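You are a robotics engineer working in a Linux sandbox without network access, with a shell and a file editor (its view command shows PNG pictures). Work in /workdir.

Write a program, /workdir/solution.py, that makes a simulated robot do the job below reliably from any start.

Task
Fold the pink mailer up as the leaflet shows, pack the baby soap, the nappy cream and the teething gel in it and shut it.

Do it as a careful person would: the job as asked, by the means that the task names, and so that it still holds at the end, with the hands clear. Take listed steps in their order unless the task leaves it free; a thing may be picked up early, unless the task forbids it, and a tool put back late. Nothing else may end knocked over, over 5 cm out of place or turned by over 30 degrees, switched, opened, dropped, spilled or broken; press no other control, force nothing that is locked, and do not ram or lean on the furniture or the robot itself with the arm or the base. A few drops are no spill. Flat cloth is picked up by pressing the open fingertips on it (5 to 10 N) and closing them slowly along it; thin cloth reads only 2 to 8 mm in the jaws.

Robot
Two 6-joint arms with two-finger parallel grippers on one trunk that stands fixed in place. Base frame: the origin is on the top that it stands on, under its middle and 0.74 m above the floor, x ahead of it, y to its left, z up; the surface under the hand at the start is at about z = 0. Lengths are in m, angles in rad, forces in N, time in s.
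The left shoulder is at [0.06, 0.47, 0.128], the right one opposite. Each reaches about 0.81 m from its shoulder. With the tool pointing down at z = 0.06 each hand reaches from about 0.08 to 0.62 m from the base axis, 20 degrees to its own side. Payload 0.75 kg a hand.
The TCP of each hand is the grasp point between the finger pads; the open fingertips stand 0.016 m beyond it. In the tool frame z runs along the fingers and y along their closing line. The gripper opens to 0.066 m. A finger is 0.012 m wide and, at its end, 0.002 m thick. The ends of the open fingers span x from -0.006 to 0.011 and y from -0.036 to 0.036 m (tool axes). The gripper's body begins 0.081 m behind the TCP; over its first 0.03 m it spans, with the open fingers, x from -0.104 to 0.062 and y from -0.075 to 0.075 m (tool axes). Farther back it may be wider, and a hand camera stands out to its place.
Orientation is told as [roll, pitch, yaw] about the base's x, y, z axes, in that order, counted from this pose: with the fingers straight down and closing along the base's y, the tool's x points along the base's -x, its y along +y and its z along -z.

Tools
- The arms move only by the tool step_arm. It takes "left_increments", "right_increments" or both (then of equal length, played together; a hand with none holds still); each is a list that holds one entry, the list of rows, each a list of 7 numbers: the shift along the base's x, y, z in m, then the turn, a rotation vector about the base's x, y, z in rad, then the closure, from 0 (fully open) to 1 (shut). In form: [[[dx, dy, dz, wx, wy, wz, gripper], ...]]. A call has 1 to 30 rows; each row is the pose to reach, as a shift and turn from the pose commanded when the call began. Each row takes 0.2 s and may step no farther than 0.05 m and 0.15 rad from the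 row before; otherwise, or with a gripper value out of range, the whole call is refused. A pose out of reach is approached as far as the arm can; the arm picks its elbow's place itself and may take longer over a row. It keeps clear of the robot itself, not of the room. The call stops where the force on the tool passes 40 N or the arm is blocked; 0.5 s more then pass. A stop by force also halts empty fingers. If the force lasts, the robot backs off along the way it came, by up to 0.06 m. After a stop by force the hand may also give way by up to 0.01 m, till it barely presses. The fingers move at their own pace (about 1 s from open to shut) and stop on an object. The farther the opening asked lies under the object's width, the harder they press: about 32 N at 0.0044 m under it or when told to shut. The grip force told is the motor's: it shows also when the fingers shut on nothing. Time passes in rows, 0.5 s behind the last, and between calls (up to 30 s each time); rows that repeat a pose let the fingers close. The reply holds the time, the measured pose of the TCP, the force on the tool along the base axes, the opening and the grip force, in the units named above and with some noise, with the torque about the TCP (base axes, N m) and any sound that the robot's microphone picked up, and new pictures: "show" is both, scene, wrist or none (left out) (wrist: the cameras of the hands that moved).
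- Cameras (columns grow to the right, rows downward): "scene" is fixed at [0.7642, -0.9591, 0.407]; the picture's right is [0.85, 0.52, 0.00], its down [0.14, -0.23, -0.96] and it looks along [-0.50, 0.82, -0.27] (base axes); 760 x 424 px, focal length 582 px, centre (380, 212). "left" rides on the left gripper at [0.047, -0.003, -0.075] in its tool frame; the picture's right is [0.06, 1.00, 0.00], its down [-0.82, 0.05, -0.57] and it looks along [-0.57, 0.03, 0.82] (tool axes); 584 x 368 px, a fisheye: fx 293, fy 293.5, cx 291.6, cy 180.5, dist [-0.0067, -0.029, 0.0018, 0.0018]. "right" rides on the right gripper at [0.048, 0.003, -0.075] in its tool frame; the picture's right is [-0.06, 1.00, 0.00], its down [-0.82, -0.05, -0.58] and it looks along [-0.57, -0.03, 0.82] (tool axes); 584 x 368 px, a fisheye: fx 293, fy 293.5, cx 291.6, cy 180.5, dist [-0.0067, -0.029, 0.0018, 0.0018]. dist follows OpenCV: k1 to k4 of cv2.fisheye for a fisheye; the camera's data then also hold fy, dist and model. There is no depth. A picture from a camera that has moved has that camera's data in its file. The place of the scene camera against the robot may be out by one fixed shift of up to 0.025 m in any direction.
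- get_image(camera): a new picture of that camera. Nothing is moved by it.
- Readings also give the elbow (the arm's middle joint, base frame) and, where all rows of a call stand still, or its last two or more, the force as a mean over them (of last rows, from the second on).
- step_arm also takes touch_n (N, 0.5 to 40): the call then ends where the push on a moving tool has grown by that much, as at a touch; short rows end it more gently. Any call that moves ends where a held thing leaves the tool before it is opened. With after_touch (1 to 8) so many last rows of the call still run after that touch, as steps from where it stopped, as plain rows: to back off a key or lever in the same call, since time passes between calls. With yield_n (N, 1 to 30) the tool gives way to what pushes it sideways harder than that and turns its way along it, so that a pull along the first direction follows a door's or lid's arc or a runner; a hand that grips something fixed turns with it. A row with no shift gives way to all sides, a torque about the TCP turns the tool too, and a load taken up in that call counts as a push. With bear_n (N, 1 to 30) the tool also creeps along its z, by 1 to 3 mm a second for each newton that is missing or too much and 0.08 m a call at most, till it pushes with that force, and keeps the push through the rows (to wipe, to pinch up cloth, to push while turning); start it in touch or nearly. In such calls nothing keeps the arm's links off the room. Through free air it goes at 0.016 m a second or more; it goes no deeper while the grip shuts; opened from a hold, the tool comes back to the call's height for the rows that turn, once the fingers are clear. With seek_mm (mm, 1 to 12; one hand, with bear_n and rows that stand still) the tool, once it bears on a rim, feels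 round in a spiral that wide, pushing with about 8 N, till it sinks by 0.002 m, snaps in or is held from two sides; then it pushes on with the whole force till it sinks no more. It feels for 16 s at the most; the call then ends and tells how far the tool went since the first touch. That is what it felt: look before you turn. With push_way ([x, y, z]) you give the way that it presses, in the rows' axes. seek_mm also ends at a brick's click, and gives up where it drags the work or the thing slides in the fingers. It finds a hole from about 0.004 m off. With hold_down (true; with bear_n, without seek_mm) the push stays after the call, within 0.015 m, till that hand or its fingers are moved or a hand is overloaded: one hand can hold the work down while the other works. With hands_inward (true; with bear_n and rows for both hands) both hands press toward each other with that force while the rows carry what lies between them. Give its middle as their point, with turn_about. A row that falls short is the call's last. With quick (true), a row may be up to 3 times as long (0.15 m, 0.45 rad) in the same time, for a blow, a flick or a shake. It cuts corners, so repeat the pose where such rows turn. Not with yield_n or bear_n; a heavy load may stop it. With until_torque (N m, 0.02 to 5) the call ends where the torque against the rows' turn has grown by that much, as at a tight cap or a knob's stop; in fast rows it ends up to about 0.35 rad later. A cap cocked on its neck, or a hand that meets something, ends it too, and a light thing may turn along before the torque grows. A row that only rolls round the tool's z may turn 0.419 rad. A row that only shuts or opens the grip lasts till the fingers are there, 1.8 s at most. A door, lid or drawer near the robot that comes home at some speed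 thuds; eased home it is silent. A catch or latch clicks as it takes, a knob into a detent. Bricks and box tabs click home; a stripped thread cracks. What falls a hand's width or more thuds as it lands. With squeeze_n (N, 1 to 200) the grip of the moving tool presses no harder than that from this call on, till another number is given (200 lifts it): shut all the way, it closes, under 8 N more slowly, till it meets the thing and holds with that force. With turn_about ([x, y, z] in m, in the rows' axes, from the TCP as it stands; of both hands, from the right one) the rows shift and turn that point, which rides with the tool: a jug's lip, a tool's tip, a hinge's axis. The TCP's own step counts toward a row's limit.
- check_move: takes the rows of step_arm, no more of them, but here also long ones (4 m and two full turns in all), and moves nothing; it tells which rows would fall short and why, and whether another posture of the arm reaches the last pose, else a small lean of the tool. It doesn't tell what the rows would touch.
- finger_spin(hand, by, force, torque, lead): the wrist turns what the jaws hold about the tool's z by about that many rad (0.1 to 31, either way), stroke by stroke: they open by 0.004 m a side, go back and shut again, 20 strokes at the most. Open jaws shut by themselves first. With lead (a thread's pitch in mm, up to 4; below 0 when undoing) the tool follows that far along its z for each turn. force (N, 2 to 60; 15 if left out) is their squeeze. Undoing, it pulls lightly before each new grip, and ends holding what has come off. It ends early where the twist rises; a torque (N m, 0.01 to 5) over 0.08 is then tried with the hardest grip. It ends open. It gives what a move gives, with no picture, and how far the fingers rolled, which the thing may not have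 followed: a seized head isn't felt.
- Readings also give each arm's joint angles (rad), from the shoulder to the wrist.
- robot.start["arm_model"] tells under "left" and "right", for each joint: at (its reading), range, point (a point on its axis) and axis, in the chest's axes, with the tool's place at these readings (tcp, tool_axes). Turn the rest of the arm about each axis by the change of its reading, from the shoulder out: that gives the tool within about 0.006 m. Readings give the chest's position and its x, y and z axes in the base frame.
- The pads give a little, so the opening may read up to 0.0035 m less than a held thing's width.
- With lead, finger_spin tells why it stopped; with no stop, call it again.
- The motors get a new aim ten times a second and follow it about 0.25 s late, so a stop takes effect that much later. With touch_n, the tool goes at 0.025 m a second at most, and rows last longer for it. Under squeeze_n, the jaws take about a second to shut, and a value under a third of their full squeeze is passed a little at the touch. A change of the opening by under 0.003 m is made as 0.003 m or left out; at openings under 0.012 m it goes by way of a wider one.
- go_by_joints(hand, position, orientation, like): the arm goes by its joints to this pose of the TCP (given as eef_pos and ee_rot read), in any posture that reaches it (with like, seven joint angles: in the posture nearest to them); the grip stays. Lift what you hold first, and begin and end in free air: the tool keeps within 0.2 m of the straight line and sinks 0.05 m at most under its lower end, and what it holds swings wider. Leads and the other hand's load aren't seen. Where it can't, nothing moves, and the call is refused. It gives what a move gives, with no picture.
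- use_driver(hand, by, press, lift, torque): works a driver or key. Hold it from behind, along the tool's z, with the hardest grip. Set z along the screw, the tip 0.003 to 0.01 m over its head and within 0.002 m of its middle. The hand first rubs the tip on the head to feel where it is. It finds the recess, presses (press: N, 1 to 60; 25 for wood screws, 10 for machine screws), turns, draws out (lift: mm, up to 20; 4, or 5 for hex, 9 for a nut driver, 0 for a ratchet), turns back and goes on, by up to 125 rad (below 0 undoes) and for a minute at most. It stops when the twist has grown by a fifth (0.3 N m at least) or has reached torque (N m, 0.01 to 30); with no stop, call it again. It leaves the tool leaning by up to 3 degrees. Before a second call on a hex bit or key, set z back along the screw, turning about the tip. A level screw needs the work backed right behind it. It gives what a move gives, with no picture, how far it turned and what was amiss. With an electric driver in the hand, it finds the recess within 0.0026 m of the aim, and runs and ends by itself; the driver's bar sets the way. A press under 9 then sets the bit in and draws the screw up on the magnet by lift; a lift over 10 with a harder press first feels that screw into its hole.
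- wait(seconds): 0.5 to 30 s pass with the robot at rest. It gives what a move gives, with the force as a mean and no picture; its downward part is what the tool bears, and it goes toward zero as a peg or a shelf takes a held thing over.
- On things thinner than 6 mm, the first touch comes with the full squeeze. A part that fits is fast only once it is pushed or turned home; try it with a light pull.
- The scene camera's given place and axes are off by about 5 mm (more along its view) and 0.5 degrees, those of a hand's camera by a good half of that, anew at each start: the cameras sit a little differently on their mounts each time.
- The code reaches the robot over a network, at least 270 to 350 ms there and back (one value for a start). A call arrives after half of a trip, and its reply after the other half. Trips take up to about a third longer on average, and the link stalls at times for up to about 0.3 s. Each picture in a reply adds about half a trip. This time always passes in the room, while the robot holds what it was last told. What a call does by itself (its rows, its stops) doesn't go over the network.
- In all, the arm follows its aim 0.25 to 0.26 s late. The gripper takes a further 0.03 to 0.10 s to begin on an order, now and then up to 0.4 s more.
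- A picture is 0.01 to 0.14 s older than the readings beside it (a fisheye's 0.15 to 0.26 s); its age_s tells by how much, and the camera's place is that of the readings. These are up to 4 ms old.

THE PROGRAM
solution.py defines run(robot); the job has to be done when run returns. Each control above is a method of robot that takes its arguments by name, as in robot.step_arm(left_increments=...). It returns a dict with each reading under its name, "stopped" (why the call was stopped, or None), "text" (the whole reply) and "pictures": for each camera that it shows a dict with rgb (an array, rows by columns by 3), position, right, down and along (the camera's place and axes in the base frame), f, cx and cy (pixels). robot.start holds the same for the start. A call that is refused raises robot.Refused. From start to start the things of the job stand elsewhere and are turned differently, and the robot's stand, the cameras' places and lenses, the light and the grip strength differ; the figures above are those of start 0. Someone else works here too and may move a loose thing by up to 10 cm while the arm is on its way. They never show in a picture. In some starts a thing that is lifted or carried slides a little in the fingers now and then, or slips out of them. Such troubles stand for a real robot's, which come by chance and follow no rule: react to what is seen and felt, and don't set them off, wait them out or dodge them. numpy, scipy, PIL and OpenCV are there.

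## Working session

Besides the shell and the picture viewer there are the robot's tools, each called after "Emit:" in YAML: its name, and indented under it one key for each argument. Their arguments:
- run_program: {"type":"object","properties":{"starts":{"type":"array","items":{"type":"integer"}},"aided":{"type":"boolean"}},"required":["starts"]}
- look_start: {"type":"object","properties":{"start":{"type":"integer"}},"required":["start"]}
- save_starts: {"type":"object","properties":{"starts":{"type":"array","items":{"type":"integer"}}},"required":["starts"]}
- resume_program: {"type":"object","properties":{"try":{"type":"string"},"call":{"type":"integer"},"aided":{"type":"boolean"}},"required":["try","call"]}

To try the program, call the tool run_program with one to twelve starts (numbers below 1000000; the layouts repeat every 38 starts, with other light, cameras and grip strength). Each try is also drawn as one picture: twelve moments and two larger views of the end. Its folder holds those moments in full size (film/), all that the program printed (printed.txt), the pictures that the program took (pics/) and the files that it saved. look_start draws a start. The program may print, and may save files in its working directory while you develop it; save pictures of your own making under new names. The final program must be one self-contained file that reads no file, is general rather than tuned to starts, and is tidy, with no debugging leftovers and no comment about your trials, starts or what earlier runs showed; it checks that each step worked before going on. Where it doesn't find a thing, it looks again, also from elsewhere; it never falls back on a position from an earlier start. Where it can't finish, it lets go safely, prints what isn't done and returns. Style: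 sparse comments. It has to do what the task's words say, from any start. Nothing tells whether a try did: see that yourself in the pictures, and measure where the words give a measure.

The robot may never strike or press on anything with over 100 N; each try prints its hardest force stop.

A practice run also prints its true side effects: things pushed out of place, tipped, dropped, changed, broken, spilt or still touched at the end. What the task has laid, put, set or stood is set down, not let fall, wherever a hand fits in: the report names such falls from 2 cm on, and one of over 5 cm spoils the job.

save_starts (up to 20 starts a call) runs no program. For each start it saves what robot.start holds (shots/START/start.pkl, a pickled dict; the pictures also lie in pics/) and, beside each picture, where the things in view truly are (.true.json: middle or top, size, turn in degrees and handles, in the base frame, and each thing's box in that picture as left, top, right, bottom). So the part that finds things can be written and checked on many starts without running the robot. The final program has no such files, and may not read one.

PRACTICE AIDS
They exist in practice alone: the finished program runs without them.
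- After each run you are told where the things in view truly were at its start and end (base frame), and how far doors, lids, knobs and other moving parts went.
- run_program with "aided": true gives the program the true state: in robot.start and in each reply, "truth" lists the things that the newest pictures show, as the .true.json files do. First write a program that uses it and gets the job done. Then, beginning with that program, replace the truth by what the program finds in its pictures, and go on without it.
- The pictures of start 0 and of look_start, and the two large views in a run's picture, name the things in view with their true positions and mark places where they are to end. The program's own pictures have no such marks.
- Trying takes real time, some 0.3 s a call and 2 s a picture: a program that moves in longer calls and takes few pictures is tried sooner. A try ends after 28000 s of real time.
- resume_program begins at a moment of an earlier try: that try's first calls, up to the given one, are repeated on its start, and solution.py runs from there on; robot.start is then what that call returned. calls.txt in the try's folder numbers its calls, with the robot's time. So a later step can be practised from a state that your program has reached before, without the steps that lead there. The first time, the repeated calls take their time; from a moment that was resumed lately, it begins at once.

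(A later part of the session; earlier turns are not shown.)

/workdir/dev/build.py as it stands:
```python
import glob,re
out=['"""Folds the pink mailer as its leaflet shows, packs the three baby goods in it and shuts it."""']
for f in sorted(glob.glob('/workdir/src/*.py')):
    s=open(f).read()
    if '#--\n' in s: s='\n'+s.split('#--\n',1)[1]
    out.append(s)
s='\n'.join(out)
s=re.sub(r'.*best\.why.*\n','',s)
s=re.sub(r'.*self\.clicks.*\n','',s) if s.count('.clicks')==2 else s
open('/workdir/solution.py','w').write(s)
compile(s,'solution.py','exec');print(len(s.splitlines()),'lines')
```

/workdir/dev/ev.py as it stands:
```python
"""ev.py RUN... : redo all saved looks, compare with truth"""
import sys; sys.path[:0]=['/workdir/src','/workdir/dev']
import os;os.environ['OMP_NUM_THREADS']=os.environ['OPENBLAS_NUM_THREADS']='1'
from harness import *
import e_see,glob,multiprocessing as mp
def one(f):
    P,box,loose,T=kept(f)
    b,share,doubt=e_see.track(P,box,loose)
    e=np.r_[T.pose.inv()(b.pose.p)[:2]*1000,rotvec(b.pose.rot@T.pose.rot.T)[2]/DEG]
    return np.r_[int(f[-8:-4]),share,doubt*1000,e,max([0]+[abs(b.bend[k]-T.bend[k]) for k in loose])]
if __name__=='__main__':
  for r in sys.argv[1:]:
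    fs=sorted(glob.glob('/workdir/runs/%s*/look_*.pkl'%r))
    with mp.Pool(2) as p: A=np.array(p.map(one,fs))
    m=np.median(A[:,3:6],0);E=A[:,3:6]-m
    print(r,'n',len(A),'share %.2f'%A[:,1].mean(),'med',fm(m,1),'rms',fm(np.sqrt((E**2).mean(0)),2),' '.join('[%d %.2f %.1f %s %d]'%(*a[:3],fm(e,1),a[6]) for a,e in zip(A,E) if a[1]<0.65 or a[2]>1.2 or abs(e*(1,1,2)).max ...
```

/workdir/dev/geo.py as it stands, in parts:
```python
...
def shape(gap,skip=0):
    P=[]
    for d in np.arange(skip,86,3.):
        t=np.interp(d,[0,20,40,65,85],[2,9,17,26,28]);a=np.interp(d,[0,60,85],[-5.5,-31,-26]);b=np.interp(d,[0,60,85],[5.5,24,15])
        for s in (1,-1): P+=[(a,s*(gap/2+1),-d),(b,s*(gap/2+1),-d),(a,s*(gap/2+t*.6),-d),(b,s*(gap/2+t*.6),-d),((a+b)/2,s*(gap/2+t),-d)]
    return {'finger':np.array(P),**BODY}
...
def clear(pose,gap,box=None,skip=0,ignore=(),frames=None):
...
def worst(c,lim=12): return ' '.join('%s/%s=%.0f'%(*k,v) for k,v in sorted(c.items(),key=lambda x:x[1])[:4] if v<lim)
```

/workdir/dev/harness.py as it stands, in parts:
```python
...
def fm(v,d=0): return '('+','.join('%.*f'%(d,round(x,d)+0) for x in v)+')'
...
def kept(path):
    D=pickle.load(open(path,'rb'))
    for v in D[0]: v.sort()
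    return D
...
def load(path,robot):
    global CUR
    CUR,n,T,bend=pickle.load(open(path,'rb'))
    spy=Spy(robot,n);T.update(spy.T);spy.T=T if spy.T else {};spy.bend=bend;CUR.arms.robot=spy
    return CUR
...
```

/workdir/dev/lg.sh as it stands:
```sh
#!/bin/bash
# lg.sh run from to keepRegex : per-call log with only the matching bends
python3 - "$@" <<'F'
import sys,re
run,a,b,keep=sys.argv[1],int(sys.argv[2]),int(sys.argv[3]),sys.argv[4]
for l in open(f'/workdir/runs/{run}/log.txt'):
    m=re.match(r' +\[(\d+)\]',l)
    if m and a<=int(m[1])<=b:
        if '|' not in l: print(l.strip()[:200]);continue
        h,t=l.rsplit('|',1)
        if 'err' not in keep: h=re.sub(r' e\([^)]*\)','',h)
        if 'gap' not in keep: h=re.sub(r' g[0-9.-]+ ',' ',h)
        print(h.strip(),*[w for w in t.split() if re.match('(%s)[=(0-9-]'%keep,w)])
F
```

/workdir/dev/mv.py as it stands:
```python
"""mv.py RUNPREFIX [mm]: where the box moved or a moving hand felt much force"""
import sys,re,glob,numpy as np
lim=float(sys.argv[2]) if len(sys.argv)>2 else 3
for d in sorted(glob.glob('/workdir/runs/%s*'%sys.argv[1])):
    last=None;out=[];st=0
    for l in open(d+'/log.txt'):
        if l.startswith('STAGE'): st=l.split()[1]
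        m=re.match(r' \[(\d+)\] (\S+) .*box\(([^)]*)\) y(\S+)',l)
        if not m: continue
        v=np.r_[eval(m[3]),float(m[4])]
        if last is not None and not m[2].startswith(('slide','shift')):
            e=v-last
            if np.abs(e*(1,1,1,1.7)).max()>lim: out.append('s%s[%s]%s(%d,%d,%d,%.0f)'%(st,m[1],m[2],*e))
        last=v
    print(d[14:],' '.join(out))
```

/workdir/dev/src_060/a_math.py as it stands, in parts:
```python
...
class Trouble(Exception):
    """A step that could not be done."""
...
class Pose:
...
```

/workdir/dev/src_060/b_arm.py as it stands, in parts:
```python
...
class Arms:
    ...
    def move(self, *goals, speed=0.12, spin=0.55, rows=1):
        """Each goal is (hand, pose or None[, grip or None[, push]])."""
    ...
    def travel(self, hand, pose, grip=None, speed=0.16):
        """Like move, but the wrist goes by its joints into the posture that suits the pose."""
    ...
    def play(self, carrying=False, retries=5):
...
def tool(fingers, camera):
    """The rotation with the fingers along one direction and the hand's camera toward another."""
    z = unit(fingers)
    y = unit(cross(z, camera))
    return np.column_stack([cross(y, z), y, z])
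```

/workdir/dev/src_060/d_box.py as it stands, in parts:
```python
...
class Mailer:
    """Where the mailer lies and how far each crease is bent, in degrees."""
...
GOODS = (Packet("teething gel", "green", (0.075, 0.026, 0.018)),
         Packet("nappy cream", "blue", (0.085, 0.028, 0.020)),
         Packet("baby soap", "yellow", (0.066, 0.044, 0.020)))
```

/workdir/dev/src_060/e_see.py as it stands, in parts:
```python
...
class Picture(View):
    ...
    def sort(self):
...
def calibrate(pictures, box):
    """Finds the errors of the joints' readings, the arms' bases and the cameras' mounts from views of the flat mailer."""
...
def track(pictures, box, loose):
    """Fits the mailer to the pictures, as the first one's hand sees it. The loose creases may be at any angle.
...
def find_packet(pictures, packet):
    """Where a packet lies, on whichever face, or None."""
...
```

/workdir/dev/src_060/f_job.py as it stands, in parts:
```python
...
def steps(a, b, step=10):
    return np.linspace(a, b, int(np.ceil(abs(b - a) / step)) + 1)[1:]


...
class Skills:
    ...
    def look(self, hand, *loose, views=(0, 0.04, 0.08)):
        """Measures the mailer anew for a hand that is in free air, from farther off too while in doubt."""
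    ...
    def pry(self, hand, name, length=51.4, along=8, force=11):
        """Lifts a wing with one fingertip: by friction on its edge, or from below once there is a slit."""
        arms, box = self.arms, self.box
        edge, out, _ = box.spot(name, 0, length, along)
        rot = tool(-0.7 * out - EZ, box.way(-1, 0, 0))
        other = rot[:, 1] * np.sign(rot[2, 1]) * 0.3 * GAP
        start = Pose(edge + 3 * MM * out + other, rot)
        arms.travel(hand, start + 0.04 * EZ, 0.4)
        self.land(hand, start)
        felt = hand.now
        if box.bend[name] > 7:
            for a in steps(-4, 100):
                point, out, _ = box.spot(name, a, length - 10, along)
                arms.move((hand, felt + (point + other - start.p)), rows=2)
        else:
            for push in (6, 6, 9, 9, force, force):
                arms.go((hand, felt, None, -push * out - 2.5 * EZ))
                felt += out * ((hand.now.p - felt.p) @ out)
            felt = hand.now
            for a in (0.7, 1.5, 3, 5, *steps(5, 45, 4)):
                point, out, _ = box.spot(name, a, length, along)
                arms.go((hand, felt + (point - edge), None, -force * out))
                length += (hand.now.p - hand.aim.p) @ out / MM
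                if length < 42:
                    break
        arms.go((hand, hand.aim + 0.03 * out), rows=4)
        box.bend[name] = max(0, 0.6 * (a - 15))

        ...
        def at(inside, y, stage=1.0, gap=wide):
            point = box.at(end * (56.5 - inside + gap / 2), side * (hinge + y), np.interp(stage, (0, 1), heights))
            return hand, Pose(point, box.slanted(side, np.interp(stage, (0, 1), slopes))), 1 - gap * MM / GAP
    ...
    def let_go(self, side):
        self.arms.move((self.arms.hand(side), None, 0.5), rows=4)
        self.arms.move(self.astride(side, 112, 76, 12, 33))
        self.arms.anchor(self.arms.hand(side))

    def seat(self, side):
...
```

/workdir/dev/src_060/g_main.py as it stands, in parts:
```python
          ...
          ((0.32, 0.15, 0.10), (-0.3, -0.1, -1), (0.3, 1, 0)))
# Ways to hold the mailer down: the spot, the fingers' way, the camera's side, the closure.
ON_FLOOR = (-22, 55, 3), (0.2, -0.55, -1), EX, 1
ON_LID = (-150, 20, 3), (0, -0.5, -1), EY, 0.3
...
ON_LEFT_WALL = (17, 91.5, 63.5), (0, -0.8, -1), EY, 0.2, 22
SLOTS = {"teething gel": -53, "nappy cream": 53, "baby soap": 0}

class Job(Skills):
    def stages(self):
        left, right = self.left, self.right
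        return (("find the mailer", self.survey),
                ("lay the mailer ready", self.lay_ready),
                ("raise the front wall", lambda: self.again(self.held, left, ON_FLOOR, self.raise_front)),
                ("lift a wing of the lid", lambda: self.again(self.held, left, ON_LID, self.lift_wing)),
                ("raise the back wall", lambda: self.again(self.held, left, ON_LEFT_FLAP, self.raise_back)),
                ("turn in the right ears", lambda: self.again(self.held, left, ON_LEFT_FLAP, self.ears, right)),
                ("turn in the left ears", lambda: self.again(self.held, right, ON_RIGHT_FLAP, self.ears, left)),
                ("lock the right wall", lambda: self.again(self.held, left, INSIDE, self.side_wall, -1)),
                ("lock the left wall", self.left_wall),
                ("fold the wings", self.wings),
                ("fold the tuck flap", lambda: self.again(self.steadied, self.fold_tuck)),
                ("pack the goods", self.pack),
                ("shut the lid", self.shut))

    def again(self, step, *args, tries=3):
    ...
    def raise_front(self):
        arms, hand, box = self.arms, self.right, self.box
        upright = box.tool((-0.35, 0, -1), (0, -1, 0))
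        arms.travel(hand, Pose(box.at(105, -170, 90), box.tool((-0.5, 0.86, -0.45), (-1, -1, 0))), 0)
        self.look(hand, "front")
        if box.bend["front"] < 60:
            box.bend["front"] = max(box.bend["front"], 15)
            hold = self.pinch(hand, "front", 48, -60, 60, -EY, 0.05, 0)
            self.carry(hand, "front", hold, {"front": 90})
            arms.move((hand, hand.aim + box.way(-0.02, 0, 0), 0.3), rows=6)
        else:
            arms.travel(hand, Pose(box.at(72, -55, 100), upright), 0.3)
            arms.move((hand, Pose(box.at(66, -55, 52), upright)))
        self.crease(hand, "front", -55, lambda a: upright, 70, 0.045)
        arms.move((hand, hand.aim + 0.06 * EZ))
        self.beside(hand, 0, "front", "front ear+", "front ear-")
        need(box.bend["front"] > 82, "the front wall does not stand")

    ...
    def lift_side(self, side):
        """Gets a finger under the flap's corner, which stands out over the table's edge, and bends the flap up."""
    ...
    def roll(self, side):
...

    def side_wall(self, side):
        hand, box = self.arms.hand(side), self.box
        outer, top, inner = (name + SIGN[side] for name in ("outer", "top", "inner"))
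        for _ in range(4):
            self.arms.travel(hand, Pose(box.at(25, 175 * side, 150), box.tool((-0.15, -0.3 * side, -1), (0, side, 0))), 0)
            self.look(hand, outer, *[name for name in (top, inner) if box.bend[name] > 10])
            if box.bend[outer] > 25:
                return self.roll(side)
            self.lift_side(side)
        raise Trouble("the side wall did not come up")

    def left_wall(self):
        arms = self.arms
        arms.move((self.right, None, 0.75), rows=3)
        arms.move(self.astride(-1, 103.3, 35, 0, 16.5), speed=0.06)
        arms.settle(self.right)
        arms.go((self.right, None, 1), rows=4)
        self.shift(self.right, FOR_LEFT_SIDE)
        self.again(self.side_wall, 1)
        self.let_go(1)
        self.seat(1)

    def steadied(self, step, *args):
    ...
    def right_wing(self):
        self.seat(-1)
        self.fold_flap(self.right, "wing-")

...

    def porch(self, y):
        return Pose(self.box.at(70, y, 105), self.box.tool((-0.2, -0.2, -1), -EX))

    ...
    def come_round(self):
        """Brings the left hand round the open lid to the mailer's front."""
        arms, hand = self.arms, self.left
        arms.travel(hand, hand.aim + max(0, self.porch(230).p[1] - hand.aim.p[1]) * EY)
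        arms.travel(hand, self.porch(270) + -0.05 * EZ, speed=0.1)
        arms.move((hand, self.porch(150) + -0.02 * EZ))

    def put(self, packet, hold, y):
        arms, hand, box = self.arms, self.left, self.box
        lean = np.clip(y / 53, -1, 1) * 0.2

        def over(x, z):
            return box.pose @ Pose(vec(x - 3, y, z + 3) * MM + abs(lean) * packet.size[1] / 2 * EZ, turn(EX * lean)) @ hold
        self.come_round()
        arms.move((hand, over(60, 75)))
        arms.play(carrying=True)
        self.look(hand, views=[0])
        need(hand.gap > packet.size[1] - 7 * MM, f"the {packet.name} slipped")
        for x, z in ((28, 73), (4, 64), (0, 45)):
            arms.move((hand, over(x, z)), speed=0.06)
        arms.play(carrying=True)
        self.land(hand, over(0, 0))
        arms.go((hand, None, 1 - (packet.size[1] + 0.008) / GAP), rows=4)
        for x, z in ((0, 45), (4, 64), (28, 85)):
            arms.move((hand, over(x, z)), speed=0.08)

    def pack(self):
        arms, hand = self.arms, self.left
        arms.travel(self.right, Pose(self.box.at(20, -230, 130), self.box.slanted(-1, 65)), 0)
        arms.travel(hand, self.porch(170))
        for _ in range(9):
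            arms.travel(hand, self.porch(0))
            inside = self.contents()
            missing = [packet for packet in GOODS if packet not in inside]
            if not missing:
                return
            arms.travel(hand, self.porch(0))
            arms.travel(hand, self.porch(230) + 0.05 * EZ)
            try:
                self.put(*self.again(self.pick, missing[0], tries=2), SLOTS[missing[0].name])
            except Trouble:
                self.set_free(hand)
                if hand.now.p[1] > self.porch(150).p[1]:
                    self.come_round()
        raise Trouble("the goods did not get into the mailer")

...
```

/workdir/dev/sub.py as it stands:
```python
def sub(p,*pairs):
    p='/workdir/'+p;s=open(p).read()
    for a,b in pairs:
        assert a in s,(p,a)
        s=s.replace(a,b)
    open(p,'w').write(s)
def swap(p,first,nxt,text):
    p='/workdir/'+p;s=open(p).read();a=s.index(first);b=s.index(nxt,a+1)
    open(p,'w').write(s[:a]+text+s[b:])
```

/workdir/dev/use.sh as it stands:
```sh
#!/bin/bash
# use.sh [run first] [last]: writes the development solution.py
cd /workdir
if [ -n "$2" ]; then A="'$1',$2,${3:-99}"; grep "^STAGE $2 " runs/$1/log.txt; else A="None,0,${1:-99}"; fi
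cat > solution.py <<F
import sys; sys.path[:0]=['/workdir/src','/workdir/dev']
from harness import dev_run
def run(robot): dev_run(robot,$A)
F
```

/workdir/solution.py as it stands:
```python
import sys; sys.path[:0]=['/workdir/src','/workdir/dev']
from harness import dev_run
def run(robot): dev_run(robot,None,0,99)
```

```bash
cd /workdir && for d in runs/056* runs/060*; do echo -n "${d##*t}: "; grep -E "crease:179" $d/log.txt | head -1 | sed -E 's/.* F=([-0-9]+).*/\1>/' | tr -d '\n'; grep -E "LOOK.*raise_front" $d/log.txt | tail -1 | sed -E 's/.* F=([-0-9]+) fe\+=([-0-9]+) .*err.*/\1,\2/' | tr '\n' ' '; grep -E "LOOK.*crease_back" $d/log.txt | tail -1 | sed -E 's/.* B=([-0-9]+) be.*err.*/B\1/' | tr '\n' ' '; done; echo; python3 dev/dry.py 0 3 | grep -v -E "^(LOOK|FIND)" | cut -c1-300 | tail; python3 dev/mv.py 060 | cut -c1-260
```

```text
2: 158>89,-16 B90 26: 160>91,-16 B88 31: 151>86,-8 B87 5: 158>90,-16 B87 10: 151>86,-16 B86 11: 158>89,-16 B89 12: 159>90,-16 B88 14: 158>90,-16 B89 15: 157>89,-16 B88 16: 142>85,-8 B88 17: 157>90,-16 B89 18: 158>89,-17 B89 19: 157>88,-18 B89 41: 159>90,-16 B89 8: TROUBLE crease:179 a move was stopped (stopped in row 1 (left hand): the force on the tool passed its limit at 40 N (the readings are from after the stop); the commanded pose is now the measured one)93,-16 B90 9: 159>90,-18 B89 
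STAGE 0 find the mailer call 0 clicks 0
CAL (0.0,0.0,0.0) (96,94,97,93,95,96,97,98,98,96,96,94,96,96) (0,-1,0) (0,1,0)
STAGE 1 lay the mailer ready call 38 clicks 0
STAGE 2 raise the front wall call 54 clicks 0
STAGE 3 lift a wing of the lid call 90 clicks 0
    pry:117 r wrist=170; pry:125 r wrist=170; pry:130 r wrist=170
    pry:117 r wrist=169; pry:122 r wrist=173
STAGE 4 raise the back wall call 130 clicks 0

060_start10 s5[314]flap:202(0,0,4,0) s5[321]flap:202(0,0,4,0) s6[350]flap:202(1,-1,5,0) s6[352]flap:207(0,0,-4,0) s6[357]flap:202(0,0,6,-0) s6[359]flap:207(-1,0,-4,0) s8[410]lift_side:198(-5,0,1,3) s8[415]roll:215(4,-2,0,-2)
060_start11 s5[297]flap:202(0,0,5,0) s5[304]flap:202(0,0,6,-0) s5[306]flap:207(0,0,-4,0) s6[329]flap:202(0,0,8,-0) s6[331]flap:207(1,0,-6,0) s6[336]flap:202(0,0,6,-0) s6[338]flap:207(-2,0,-4,0) s8[433]lift_side:198(-8,2,1,4) s8[438]roll:215(3,-1,0,-2)
060_start12 s5[310]flap:202(0,0,7,0) s5[311]flap:203(0,0,-7,0) s6[335]flap:202(0,0,6,0) s6[342]flap:202(0,0,7,0) s6[344]flap:207(-1,0,-4,0) s7[371]lift_side:198(-7,1,0,-5)
060_start14 s4[274]swing_lid:153(4,1,0,1) s5[323]flap:202(0,0,4,0) s5[330]flap:202(0,0,6,0) s6[355]flap:202(0,0,6,0) s6[357]flap:207(0,0,-5,-0) s6[362]flap:202(0,0,7,-0) s6[364]flap:207(-1,0,-4,0) s8[415]lift_side:198(-4,0,1,2)
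060_start15 s5[305]flap:202(0,1,5,-0) s6[329]flap:202(0,0,5,0) s6[331]flap:207(0,0,-4,-0) s6[336]flap:202(0,0,5,0)
060_start16 s2[157]withdraw:82(-24,-3,0,-3) s6[464]flap:202(1,0,4,-0) s6[465]flap:203(0,0,-4,0) s9[566]let_go:221(1,-1,-6,0)
060_start17 s4[257]swing_lid:153(4,0,0,1) s5[310]flap:202(0,0,4,0) s5[311]flap:203(0,0,-4,0) s5[317]flap:202(0,0,6,0) s5[318]flap:203(0,0,-6,0) s6[340]flap:202(0,0,6,0) s6[347]flap:202(0,0,7,0) s6[348]flap:203(0,0,-5,0) s7[378]lift_side:198(-4,0,0,-3)
060_start18 s5[343]flap:202(0,0,4,0) s5[350]flap:202(0,0,7,0) s5[351]flap:203(-1,0,-5,-0) s6[372]flap:202(0,-1,6,-0) s6[374]flap:207(1,0,-4,-0) s6[379]flap:202(0,-1,7,0) s6[380]flap:203(0,1,-7,-0) s8[436]lift_side:198(-3,1,0,2) s9[478]let_go:221(0,-1,-4,-0)
060_start19 s5[306]flap:202(0,0,4,0) s5[307]flap:203(0,0,-4,0) s5[313]flap:202(-1,0,6,0) s5[314]flap:203(0,0,-6,0) s6[337]flap:202(0,0,5,0) s6[338]flap:203(0,0,-5,-0) s6[344]flap:202(0,0,8,0) s6[345]flap:203(0,0,-8,0) s7[370]lift_side:198(-4,0,0,-2) s9[437]let
060_start41 s4[255]swing_lid:153(4,1,0,1) s5[304]flap:202(0,0,5,0) s5[305]flap:203(0,0,-5,0) s5[311]flap:202(-1,0,7,0) s5[312]flap:203(1,0,-7,0) s6[338]flap:202(-1,0,5,0) s6[339]flap:203(0,0,-5,0) s6[345]flap:202(-1,0,7,0) s6[346]flap:203(0,0,-7,0) s8[402]lift
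060_start8 s2[159]withdraw:82(-17,-1,0,-2) s5[507]flap:202(-1,0,4,0) s5[514]flap:202(-1,0,7,-0) s5[516]flap:207(-1,0,-4,-0) s6[536]flap:202(0,0,6,0) s6[538]flap:207(1,0,-5,0) s6[543]flap:202(0,0,7,0) s6[545]flap:207(-1,0,-4,0) s10[719]fold_tuck:287(-4,-2,0,-2)
060_start9 s4[257]swing_lid:153(4,1,1,1) s5[312]flap:202(-1,0,6,-0) s5[313]flap:203(0,0,-6,0) s6[338]flap:202(0,0,6,0) s6[339]flap:203(0,0,-6,0) s6[345]flap:202(0,0,6,0) s6[346]flap:203(0,0,-6,0) s8[392]left_wall:242(1,-4,0,-0) s8[403]lift_side:198(-4,0,0,2)
```

```bash
cd /workdir && for d in runs/060*; do echo -n "${d##*t}: "; grep -E "press:76" $d/log.txt | awk 'NR%4==0' | sed -E 's/.* F\(([^)]*)\).*/\1/' | awk -F, '{f=sqrt($1*$1+$2*$2+$3*$3); if (f>14) printf "%d ",f}'; echo; done; grep -E "^ \[(13[2-6]|15[4-9])\]" runs/060_start8/log.txt | cut -c1-130
```

```text
10: 25 27 27 22 22 20 24 24 22 
11: 23 27 20 22 25 26 25 24 24 
12: 25 24 25 27 27 26 22 21 26 
14: 23 22 21 24 19 26 24 22 22 
15: 25 26 22 25 28 26 24 22 20 
16: 27 24 26 22 26 22 27 24 24 21 
17: 23 24 23 22 21 24 24 22 21 
18: 25 29 27 27 25 22 28 24 25 23 
19: 28 29 27 26 22 25 22 22 25 
41: 25 25 26 26 18 23 22 23 23 
8: 25 27 26 26 25 23 23 27 28 22 24 23 
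9: 25 22 22 23 25 23 23 20 22 
 [132] land:65 l@(-23,56,3) e(0,-1,0) F(0,-2,0) g0.0 | box(296,-93,2) y11.2 
 [133] press:76 l@(-23,56,3) e(0,0,0) F(0,-2,5) g0.0 | box(296,-93,2) y11.1 
 [134] press:76 l@(-23,56,2) e(0,0,0) F(0,-6,13) g0.0 | box(296,-93,2) y11.3 
 [135] press:76 l@(-23,57,2) e(0,0,0) F(1,-9,20) g0.0 | box(296,-93,2) y11.3 
 [136] press:76 l@(-23,57,2) e(0,0,0) F(1,-8,24) g0.0 | box(295,-93,2) y11.3 
 [154] withdraw:82 l@(-36,95,96) e(3,-3,9) F(1,-3,0) g0.0 | box(293,-93,2) y9.9 F=157 fe+=-63 fe-=-63
 [156] again:48 l@(14,216,109) e(2,-1,-1) F(1,-4,0) g0.0 | box(293,-93,2) y9.9 F=157 fe+=-61 fe-=-61
 [157] set_free:88 r@(-4,-57,35) e(2,0,4) F(0,0,1) g43.7 | box(293,-92,2) y9.9 F=150 fe+=-48 fe-=-48
 [158] set_free:92 r@(-4,-56,36) e(2,1,6) F(0,0,2) g53.1 | box(293,-92,2) y9.9 F=148 fe+=-41 fe-=-41
 [159] withdraw:82 r@(46,-51,133) e(0,2,8) F(-3,-2,-1) g53.3 | box(276,-93,2) y8.2 F=93 fe+=-33 fe-=-33
```

```bash
cd /workdir && python3 - <<'E'
import sys;sys.path[:0]=['src','dev']
from f_job import *
import geo
from scipy.spatial import cKDTree
for L in (((-22,55,3),(0.2,-0.55,-1)),((-26,62,3),(0.2,-0.62,-1))):
  for p in ((3,-57,47),(-5,-57,37),(-8,-57,30)):
    R=Pose(vec(*p)*MM,tool((-0.35,0,-1),(0,-1,0)));Lp=Pose(vec(*L[0])*MM,tool(L[1],EX))
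    A=geo.shape(45);B=geo.shape(0)
    print(p,sorted((round(cKDTree(R(a*MM)).query(Lp(b*MM))[0].min()*1000),k,l) for k,a in A.items() for l,b in B.items())[:2],geo.worst(geo.clear(Lp,0,Mailer(Pose(),{'front':150}),skip=9),20))
E
grep -E "^ \[(14[5-9]|15[0-3])\]" runs/060_start8/log.txt | cut -c1-20 | wc -l; python3 - <<'E'
import pickle,sys
sys.path[:0]=['/workdir/src','/workdir/dev']
from harness import *
for r in ('8','16','9'):
    J=pickle.load(open('/workdir/runs/060_start%s/ck_3.pkl'%r,'rb'))[0];print(r,fm(J.left.offsets*1000),fm(J.left.base*1000),fm(J.bias*1000))
E
```

```text
(3, -57, 47) [(49, 'bulk', 'motor'), (49, 'bulk', 'rail')] rail/pole=-12 finger/floor=3 finger/table=8 finger/pole=9
(-5, -57, 37) [(38, 'bulk', 'rail'), (39, 'bulk', 'motor')] rail/pole=-12 finger/floor=3 finger/table=8 finger/pole=9
(-8, -57, 30) [(34, 'bulk', 'motor'), (34, 'bulk', 'rail')] rail/pole=-12 finger/floor=3 finger/table=8 finger/pole=9
(3, -57, 47) [(52, 'bulk', 'rail'), (60, 'bulk', 'motor')] rail/pole=1 finger/floor=3 finger/table=8 finger/back=16
(-5, -57, 37) [(42, 'bulk', 'rail'), (50, 'bulk', 'motor')] rail/pole=1 finger/floor=3 finger/table=8 finger/back=16
(-8, -57, 30) [(37, 'bulk', 'rail'), (45, 'bulk', 'motor')] rail/pole=1 finger/floor=3 finger/table=8 finger/back=16
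9
8 (-7,4,-4,5,4,49) (1,-1,-1) (6,3,0)
16 (10,0,0,27,-25,48) (0,-1,0) (-5,-3,0)
9 (1,5,-2,-23,26,-5) (1,-3,-1) (-2,0,0)
```

```bash
cd /workdir && for d in runs/060*; do echo -n "${d##*t}: "; awk '/^STAGE 12/{f=1} f' $d/log.txt | grep -E "follow" | sed -n 2,4p | sed -E 's/.*e\([-0-9]+,[-0-9]+,([-0-9]+)\) F.* lid=([0-9]+).* tuck=([0-9]+).*/\2,\3(\1)/' | tr '\n' ' '; echo -n ' | '; grep -E "FIND.*pick:342" $d/log.txt | sed -E 's/.*(None|err.*)/\1/' | tr '\n' ' '; echo -n ' | ';  grep -E "flap:20[3-4]" $d/log.txt | sed -E 's/.* g([0-9.]+) .*/\1/' | awk '$1<20' | tr '\n' ' '; grep -E "roll:219" $d/log.txt | sed -E 's/.* g([0-9.]+) .*/R\1/' | tr '\n' ' '; echo; done; python3 dev/ev.py 060_start8 | tail -3 | cut -c1-300; grep -h "^LOOK" runs/060*/log.txt | python3 -c "
import sys,re,collections
D=collections.defaultdict(list)
for l in sys.stdin:
    m=re.match(r'LOOK\S+ (\S+) (\w) ([\d.]+) .*err\(([^)]*)\)',l);D[m[1],m[2]].append([float(m[3])]+[float(x) for x in m[4].split(',')])
import numpy as np
for k,v in D.items(): v=np.array(v);print(k,len(v),'share %.2f/%.2f'%(v[:,0].min(),np.median(v[:,0])),'max',np.abs(v[:,1:]).max(0),'mean',v[:,1:].mean(0).round(1))
"
```

```text
10: 44,115(3) 65,119(1) 73,101(0)  | err(-3,-3) -0 err(-2,-2) -0 err(-2,-1) 1  | 4.6 3.8 4.2 4.9 4.2 4.2 R8.4 R8.4 
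11: 50,106(-1) 70,113(1) 74,101(1)  | err(-2,-3) -1 err(-1,-2) -0 err(-1,-1) -1  | 5.1 5.2 4.4 4.6 4.9 4.6 R8.2 R8.3 
12: 48,107(2) 68,112(0) 74,101(2)  | err(3,0) 0 err(4,-1) -1 err(4,-2) -0  | 5.1 5.1 4.2 4.2 8.4 3.9 4.5 R8.4 R8.1 
14: 49,111(1) 68,113(2) 74,101(2)  | err(0,-3) -0 err(0,-3) -0 err(-1,-3) -0  | 4.6 5.2 5.1 4.9 5.1 5.5 R8.2 R8.3 
15: 45,109(3) 67,111(1) 67,111(1)  | err(-1,-2) -0 err(-1,-1) 0 err(-1,0) 0  | 5.4 4.6 5.1 5.3 5.0 5.4 R8.3 R8.3 
16: 47,115(0) 67,116(0) 74,101(1)  | err(5,2) -1 err(5,1) -0 err(5,-1) -0  | 5.0 5.5 4.6 4.6 8.6 4.1 4.6 R8.4 R8.4 
17: 48,110(2) 67,118(0) 74,101(1)  | err(-1,-3) 1 err(-1,-3) 0 err(-2,-2) 1 err(-4,-1) -1  | 4.9 4.9 4.4 4.8 4.4 4.9 R8.3 R8.5 
18: 48,111(2) 66,115(2) 74,101(0)  | err(0,-4) -1 err(0,-4) -1 err(1,-2) -1  | 5.0 4.2 4.2 4.8 8.4 3.9 4.2 R8.1 R8.1 
19: 46,112(3) 66,114(2) 75,101(0)  | err(3,1) -0 err(3,0) -1 err(3,0) -0  | 5.0 5.1 4.5 4.3 8.3 4.2 4.6 R8.2 R8.3 
41: 47,110(3) 66,116(0) 72,102(4)  | err(-1,-2) 0 err(0,-1) -0 err(-1,-1) 1  | 4.8 4.8 5.9 5.3 4.8 4.8 R8.4 R8.4 
8: 50,101(3) 70,112(1) 76,100(1)  | err(-3,-4) 1 err(-3,-3) 1 err(-3,-1) 1  | 4.8 4.6 5.0 4.8 8.6 4.2 5.0 R8.3 R8.3 
9: 48,106(3) 68,115(0) 74,101(1)  | err(-2,-3) -0 err(-2,-2) 0 err(-1,-1) 0  | 4.8 4.8 4.8 5.1 4.4 4.8 R8.2 R8.2 
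060_start8 n 41 share 0.83 med (-0.7,-0.2,0.2) rms (0.72,1.10,0.20) [139 0.87 1.4 (1.6,2.3,0.0) 0] [180 0.74 2.2 (0.4,1.4,0.1) 0] [182 0.69 2.1 (0.8,2.4,0.0) 0] [184 0.64 1.9 (1.0,3.3,-0.4) 0] [209 0.83 0.8 (0.3,0.7,0.1) 17] [452 0.88 0.8 (-0.5,-0.8,0.2) 8] [570 0.81 1.3 (0.6,1.3,-0.1) 0] [724 0.79 
('lay_ready', 'r') 28 share 0.79/0.89 max [1.9 1.1 1. ] mean [-0.9 -0.2 -0.2]
('raise_front', 'r') 34 share 0.64/0.84 max [1.8 3.1 1.2] mean [-0.2  0.4 -0.2]
('lift_wing', 'r') 41 share 0.81/0.88 max [3.2 2.4 1. ] mean [-1.3 -0.9 -0.2]
('swing_lid', 'r') 24 share 0.83/0.87 max [2.9 2.1 0.8] mean [-1.3 -0.9 -0. ]
('crease_back', 'r') 12 share 0.83/0.88 max [3.4 1.6 0.8] mean [-1.5 -0.6 -0. ]
('fold_flap', 'r') 36 share 0.78/0.85 max [2.3 1.3 1. ] mean [-1.   0.  -0.2]
('fold_flap', 'l') 36 share 0.76/0.82 max [2.3 3.1 1.2] mean [-1.4 -0.4 -0.3]
('side_wall', 'r') 26 share 0.62/0.82 max [1.2 1.4 1. ] mean [-0.3 -0.  -0.3]
('side_wall', 'l') 24 share 0.79/0.83 max [2.4 2.7 1.2] mean [-0.9 -0.4 -0.3]
('steadied', 'l') 36 share 0.84/0.90 max [2.2 2.1 1.1] mean [-0.7 -0.9 -0.2]
('fold_tuck', 'r') 24 share 0.71/0.83 max [1.5 3.1 1.2] mean [-0.6  0.9 -0.1]
('contents', 'l') 49 share 0.82/0.88 max [2.2 2.2 1.2] mean [ 0.3 -0.7 -0.2]
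('put', 'l') 36 share 0.63/0.74 max [2.2 3.1 1.2] mean [ 0.4 -1.  -0.2]
('close_lid', 'r') 24 share 0.71/0.84 max [1.7 2.4 1. ] mean [-0.6  0.4 -0.2]
```

```bash
cd /workdir && for d in runs/056* runs/060*; do grep -A1 "heard" $d/log.txt | grep -v "^--" | sed -E 's/^ +\[[0-9]+\] //; s/ [lr]@.*//' | paste - - | tr '\t\n' ' ;'; echo; done | sort | uniq -c; bash dev/lg.sh 060_start11 360 417 'o-|t-|i-' | grep -v land | cut -c1-80; grep "LOOK.*side_wall" runs/060_start11/log.txt | cut -c1-110
```

```text
      1 heard: click, click left_wall:242;heard: click, click land:59;
      3 heard: click, click left_wall:242;heard: click, click land:63;
      1 heard: click, click lift_side:198;heard: click, click land:60;
      2 heard: click, click lift_side:198;heard: click, click land:63;
      2 heard: click, click lift_side:198;heard: click, click roll:219;
      1 heard: click, click look:36;heard: click, click roll:219;
      1 heard: click, click roll:219;heard: click, click roll:219;
      1 heard: click, click shift:237;heard: click, click land:63;
      1 heard: click, click stops so far: 1, the hardest at 40 N;heard: click, click stops so far: 1, the hardest at 40 N;
      1 heard: click, click stops so far: 1, the hardest at 47 N;heard: click, click stops so far: 1, the hardest at 47 N;
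      1 heard: click, click stops so far: 3, the hardest at 58 N;heard: click, click stops so far: 3, the hardest at 58 N;
      1 heard: click, click withdraw:82;heard: click, click land:63;
[360] press:76 l@(15,151,3) F(1,-1,2)
[361] press:76 l@(15,151,3) F(1,-1,4)
[375] press:76 r@(13,-149,5) F(0,-1,3)
[376] press:76 r@(13,-149,5) F(1,0,1)
[377] press:76 r@(13,-149,5) F(1,0,4)
[378] press:76 r@(13,-149,5) F(1,-1,5)
[379] slide:105 l@(15,151,3) F(0,7,8) | r@(13,-149,5) F(1,2,5)
[380] withdraw:82 l@(20,185,92) F(0,0,-2) | r@(2,-178,94) F(0,0,-2)
[399] press:76 l@(5,42,2) F(-1,-2,5)
[400] press:76 l@(5,42,1) F(0,-3,15)
[401] press:76 l@(5,42,2) F(0,-4,23)
[402] press:76 l@(5,43,2) F(0,-3,26)
[403] look:36 r@(23,-174,151) F(-3,-1,-1)
[407] lift_side:198 r@(5,-84,104) F(-1,-1,-1) i-=3 o-=87 t-=4
[409] look:36 r@(31,-174,150) F(0,0,0) o-=40
[414] roll:215 r@(0,-79,15) F(1,0,4) i-=50 o-=90 t-=99
[415] roll:219 r@(0,-93,14) F(-2,-1,4) i-=102 o-=90 t-=78
[416] withdraw:82 l@(19,71,91) F(0,-1,-2) i-=102 o-=90 t-=79
[417] None l@(15,213,111) F(1,-3,0) i-=102 o-=90 t-=79
LOOK[405] side_wall r 0.82 1.1 (302,-90) y11.6 o-=-0 err(-0.2,0.4,-0.2) fe-=95/101 be-=95/101
LOOK[411] side_wall r 0.84 1.0 (300,-89) y10.0 o-=41 err(0.2,0.2,-0.2) 
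LOOK[431] side_wall l 0.82 1.1 (303,-81) y-14.4 o+=-1 err(-0.5,0.9,0.1) t-=90/80 i-=90/100 fe-=95/90 be-=95/90
LOOK[436] side_wall l 0.81 1.0 (294,-80) y-12.0 o+=39 err(-2.4,0.5,-0.8) t-=90/81 i-=90/100 fe-=95/90 be-=95/9
```

```bash
cd /workdir && python3 - <<'E'
import sys;sys.path.insert(0,'dev')
from sub import *
sub('src/f_job.py',
('''            for a in steps(-4, 100):
''','''            arms.move((hand, felt + 0.22 * min(box.bend[name], 18) * MM * EZ), rows=3)
            for a in steps(0, 100):
'''))
sub('src/g_main.py',
('ON_FLOOR = (-22, 55, 3), (0.2, -0.55, -1), EX, 1','ON_FLOOR = (-22, 55, 3), (0.2, -0.55, -1), EX, 1, 19'),
('the camera\'s side, the closure.','the camera\'s side, the closure, the force.'),
('lambda a: upright, 70, 0.045)','lambda a: upright, 70, 0.045, 148)'))
swap('src/g_main.py','    def side_wall(self','    def left_wall','''    def wall_angle(self, side):
        hand, box = self.arms.hand(side), self.box
        outer, top, inner = (name + SIGN[side] for name in ("outer", "top", "inner"))
        self.arms.travel(hand, Pose(box.at(25, 175 * side, 150), box.tool((-0.15, -0.3 * side, -1), (0, side, 0))), 0)
        self.look(hand, outer, *[name for name in (top, inner) if box.bend[name] > 10])
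        return box.bend[outer]

    def side_wall(self, side):
        for _ in range(4):
            if self.wall_angle(side) > 25:
                return self.roll(side)
            self.lift_side(side)
        raise Trouble("the side wall did not come up")

    def lock_wall(self, side):
        if self.box.bend["inner" + SIGN[side]] < 80:
            self.side_wall(side)
            self.let_go(side)
        self.seat(side)
        if self.arms.clicks < TABS and self.wall_angle(side) < 75:
            self.box.bend["inner" + SIGN[side]] = 45
            raise Trouble("the side wall did not lock")

''')
sub('src/g_main.py',('''        self.again(self.side_wall, 1)
        self.let_go(1)
        self.seat(1)
''','''        self.again(self.lock_wall, 1)
'''),('        self.seat(-1)\n','        self.lock_wall(-1)\n'),
('SLOTS = {','TABS = 4\nSLOTS = {'),('"lock the right wall"','"roll the right wall in"'),('"lock the left wall"','"roll the left wall in"'),
('''        arms.travel(hand, self.porch(270) + -0.05 * EZ, speed=0.1)
        arms.move((hand, self.porch(150) + -0.02 * EZ))
''','''        arms.travel(hand, self.porch(260, 45), speed=0.1)
        arms.move((hand, self.porch(160, 45)))
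'''),
('''    def porch(self, y):
        return Pose(self.box.at(70, y, 105), ''','''    def porch(self, y, z=105):
        """A pose on the line along which the hand passes in front of the open lid."""
        return Pose(self.box.at(np.interp(z, (80, 105), (45, 70)), y, z), '''),
('self.porch(230) + 0.05 * EZ','self.porch(230, 155)'),
('''        arms.move((hand, over(60, 75)))
        arms.play(carrying=True)
''','''        arms.play(carrying=True)
'''),
('''        for x, z in ((28, 73), (4, 64), (0, 45)):
''','''        arms.move((hand, self.porch(150, 80)))
        arms.move((hand, over(44, 75)))
        for x, z in ((28, 73), (4, 64), (0, 45)):
'''))
sub('dev/build.py',('''s=re.sub(r'.*self\\.clicks.*\\n','',s) if s.count('.clicks')==2 else s\n''',''))
E
python3 dev/dry.py 0 12 | grep -v -E "^(FIND)" | grep -v -E "^LOOK.* (lay|raise|lift|swing|crease|fold|side|stead|cont|close)" | cut -c1-330 | tail -42; python3 dev/fuzz_pack.py 0
```

```text
STAGE 1 lay the mailer ready call 38 clicks 0
STAGE 2 raise the front wall call 54 clicks 0
STAGE 3 lift a wing of the lid call 91 clicks 0
    pry:117 r wrist=170; pry:126 r wrist=170; pry:131 r wrist=170
    pry:117 r wrist=169; pry:120 r wrist=170; pry:123 r wrist=174
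STAGE 4 raise the back wall call 131 clicks 0
    pinch:146 r wrist=166; pinch:147 r wrist=162; pinch:149 r wrist=162
STAGE 5 turn in the right ears call 175 clicks 0
    flap:203 r finger/back ear-=1; flap:204 r finger/back ear-=0; flap:206 r finger/back ear-=0
    flap:203 r finger/front ear-=1; flap:204 r finger/front ear-=0; flap:206 r finger/front ear-=0
STAGE 6 turn in the left ears call 196 clicks 0
    flap:203 l finger/back ear+=1; flap:204 l finger/back ear+=0; flap:206 l finger/back ear+=0
    flap:203 l finger/front ear+=1; flap:204 l finger/front ear+=0; flap:206 l finger/front ear+=0
STAGE 7 roll the right wall in call 217 clicks 0
    wall_angle still l finger/front ear+=3
LOOK[226] wall_angle r 0.85 1.1 (301,-92
    lift_side still l finger/front ear+=3; wall_angle still l finger/front ear+=3
LOOK[232] wall_angle r 0.85 1.0 (302,-92
    roll still l finger/front ear+=3; roll:212 r finger/inner-=0; roll:215 r finger/inner-=0; roll:215 r rail/inner-=0; roll:215 hands=11; roll:215 r motor/inner-=0; roll:218 hands=18; roll:218 r finger/top-=0; roll:220 r finger/top-=0; withdraw still r finger/front ear-=0; withdraw still r finger/back ear-=0; withdraw still r f
STAGE 8 roll the left wall in call 237 clicks 0
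    left_wall:252 r finger/top-=0; left_wall:255 r finger/top-=0; shift:237 r finger/top-=0; shift:240 r finger/top-=0; wall_angle still r finger/front ear-=0; wall_angle still r finger/back ear-=2; wall_angle still r finger/outer-=0; wall_angle still r finger/top-=0; wall_angle still r finger/inner-=0
LOOK[248] wall_angle l 0.89 1.0 (301,-80
    lift_side still r finger/front ear-=0; lift_side still r finger/back ear-=2; lift_side still r finger/outer-=0; lift_side still r finger/top-=0; lift_side still r finger/inner-=0; wall_angle still r finger/front ear-=0; wall_angle still r finger/back ear-=2; wall_angle still r finger/outer-=0; wall_angle still r finger/top-=
LOOK[253] wall_angle l 0.91 0.9 (301,-79
    roll still r finger/front ear-=0; roll still r finger/back ear-=2; roll still r finger/outer-=0; roll still r finger/top-=0; roll still r finger/inner-=0; roll:212 l finger/inner+=0; roll:215 l finger/inner+=0; roll:215 l rail/inner+=0; roll:215 l motor/inner+=0; roll:215 l fish/inner+=5; roll:218 l finger/top+=0; roll:220 l
LOOK[266] wall_angle l 0.90 0.8 (301,-79
STAGE 9 fold the wings call 266 clicks 0
    fold_flap still r finger/front ear-=0; fold_flap still r finger/back ear-=1; fold_flap still r finger/outer-=0; fold_flap still r finger/top-=0; fold_flap still r finger/inner-=0
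    flap still r finger/front ear-=0; flap still r finger/back ear-=1; flap still r finger/outer-=0; flap still r finger/top-=0; flap still r finger/inner-=0; flap:202 l finger/wing+=0; flap:203 l finger/wing+=0; flap:204 l finger/wing+=0; flap:206 l finger/wing+=0; wings still r finger/front ear-=0; wings still r finger/back ea
    seat still l finger/wing+=6; wall_angle still l finger/wing+=6
LOOK[296] wall_angle r 0.89 0.7 (251,25)
    flap:202 r finger/wing-=0; flap:203 r finger/wing-=0; flap:204 r finger/wing-=0; flap:206 r finger/wing-=0
STAGE 10 fold the tuck flap call 304 clicks 0
    face_lid still l finger/wing+=6
STAGE 11 pack the goods call 326 clicks 0
LOOK[345] put l 0.79 0.9 (251,23) y-1.0 
LOOK[364] put l 0.78 0.9 (252,22) y-1.1 
LOOK[384] put l 0.79 0.9 (252,21) y-1.2 
STAGE 12 shut the lid call 390 clicks 0
    follow:422 r finger/tuck=1; follow still l finger/wing+=1; follow still l finger/lid=4; withdraw still r finger/lid=3; withdraw still r finger/tuck=2
DONE

1 [146. 256.] 100  pick:bulk/lid=4 pick:bulk/wing+=5 go:bulk/lid=4 go:bulk/wing+=5 pick:bulk/tuck=8 come_round:bulk/lid=5 come_round:bulk/tuck=8 come_round:bulk/wing+=6
1 [127. 259.] 103  pick:bulk/wing+=6 go:bulk/wing+=6 come_round:bulk/lid=8 come_round:bulk/wing+=7
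1 [155. 262.] 82  come_round:bulk/wing+=7
```

```bash
cd /workdir && diff -rq src dev/src_060 | grep -v pycache; grep -n -E "def lock_wall|def wall_angle|TABS|def porch" src/g_main.py; ls runs | tail -3; python3 - <<'E'
import sys,glob,copy; sys.path[:0]=['/workdir/src','/workdir/dev']
from harness import *
import e_see
P,box,loose,T=kept(sorted(glob.glob('/workdir/runs/060_start9/look_*.pkl'))[-8])
C,cbox=kept(sorted(glob.glob('/workdir/runs/060_start9/cal_*.pkl'))[0])
for colour in ((0,0,0),(130,95,60),(222,176,189),(255,255,255),(40,160,70)):
    for v in P+C: v.rgb=np.full_like(v.rgb,0)+np.array(colour,np.uint8);v.sort()
    b,share,doubt=e_see.track(P,box,('lid',))
    print(colour,round(share,2),round(doubt*1000,1),[e_see.find_packet(P[:1],g) for g in GOODS],e_see.calibrate(C[:4],cbox)[1][:,0])
E
```

```text
Files src/f_job.py and dev/src_060/f_job.py differ
Files src/g_main.py and dev/src_060/g_main.py differ
23:TABS = 4
227:    def wall_angle(self, side):
241:    def lock_wall(self, side):
246:        if self.arms.clicks < TABS and self.wall_angle(side) < 75:
311:    def porch(self, y, z=105):
060_start8
060_start9
999_dry
(0, 0, 0) 0.0 8.0 [None, None, None] [0 0 0 0]
(130, 95, 60) 0.0 8.0 [None, None, None] [0 0 0 0]
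(222, 176, 189) 0.0 8.0 [None, None, None] [0 0 0 0]
(255, 255, 255) 0.0 8.0 [None, None, None] [0 0 0 0]
(40, 160, 70) 0.0 8.0 [None, None, None] [0 0 0 0]
```

```bash
cd /workdir && ls && ls dev src && wc -l src/* && cat dev/build.py && cat dev/use.sh
```

```text
dev
old
pics
runs
shots
solution.py
src
start0
dev:
__pycache__
an1.py
an2.py
an3.py
an4.py
build.py
built_058.py
cam.py
dry.py
ev.py
fit1.pkl
flat.py
fuzz_pack.py
geo.py
geom0.py
goods.py
grip.py
harness.py
kin.py
layouts.pkl
lg.sh
lid.sh
mont.py
mv.py
opt_ear.py
ov.py
poses0.npy
rect1.py
show.sh
src_060
sub.py
sum.sh
synth.py
t_cal.py
t_cal2.py
t_cal3.py
table.py
use.sh

src:
__pycache__
a_math.py
b_arm.py
c_cam.py
d_box.py
e_see.py
f_job.py
g_main.py
      0 src/__pycache__
     97 src/a_math.py
    263 src/b_arm.py
     47 src/c_cam.py
    122 src/d_box.py
    212 src/e_see.py
    250 src/f_job.py
    468 src/g_main.py
   1459 totalwc: src/__pycache__: Is a directory
```

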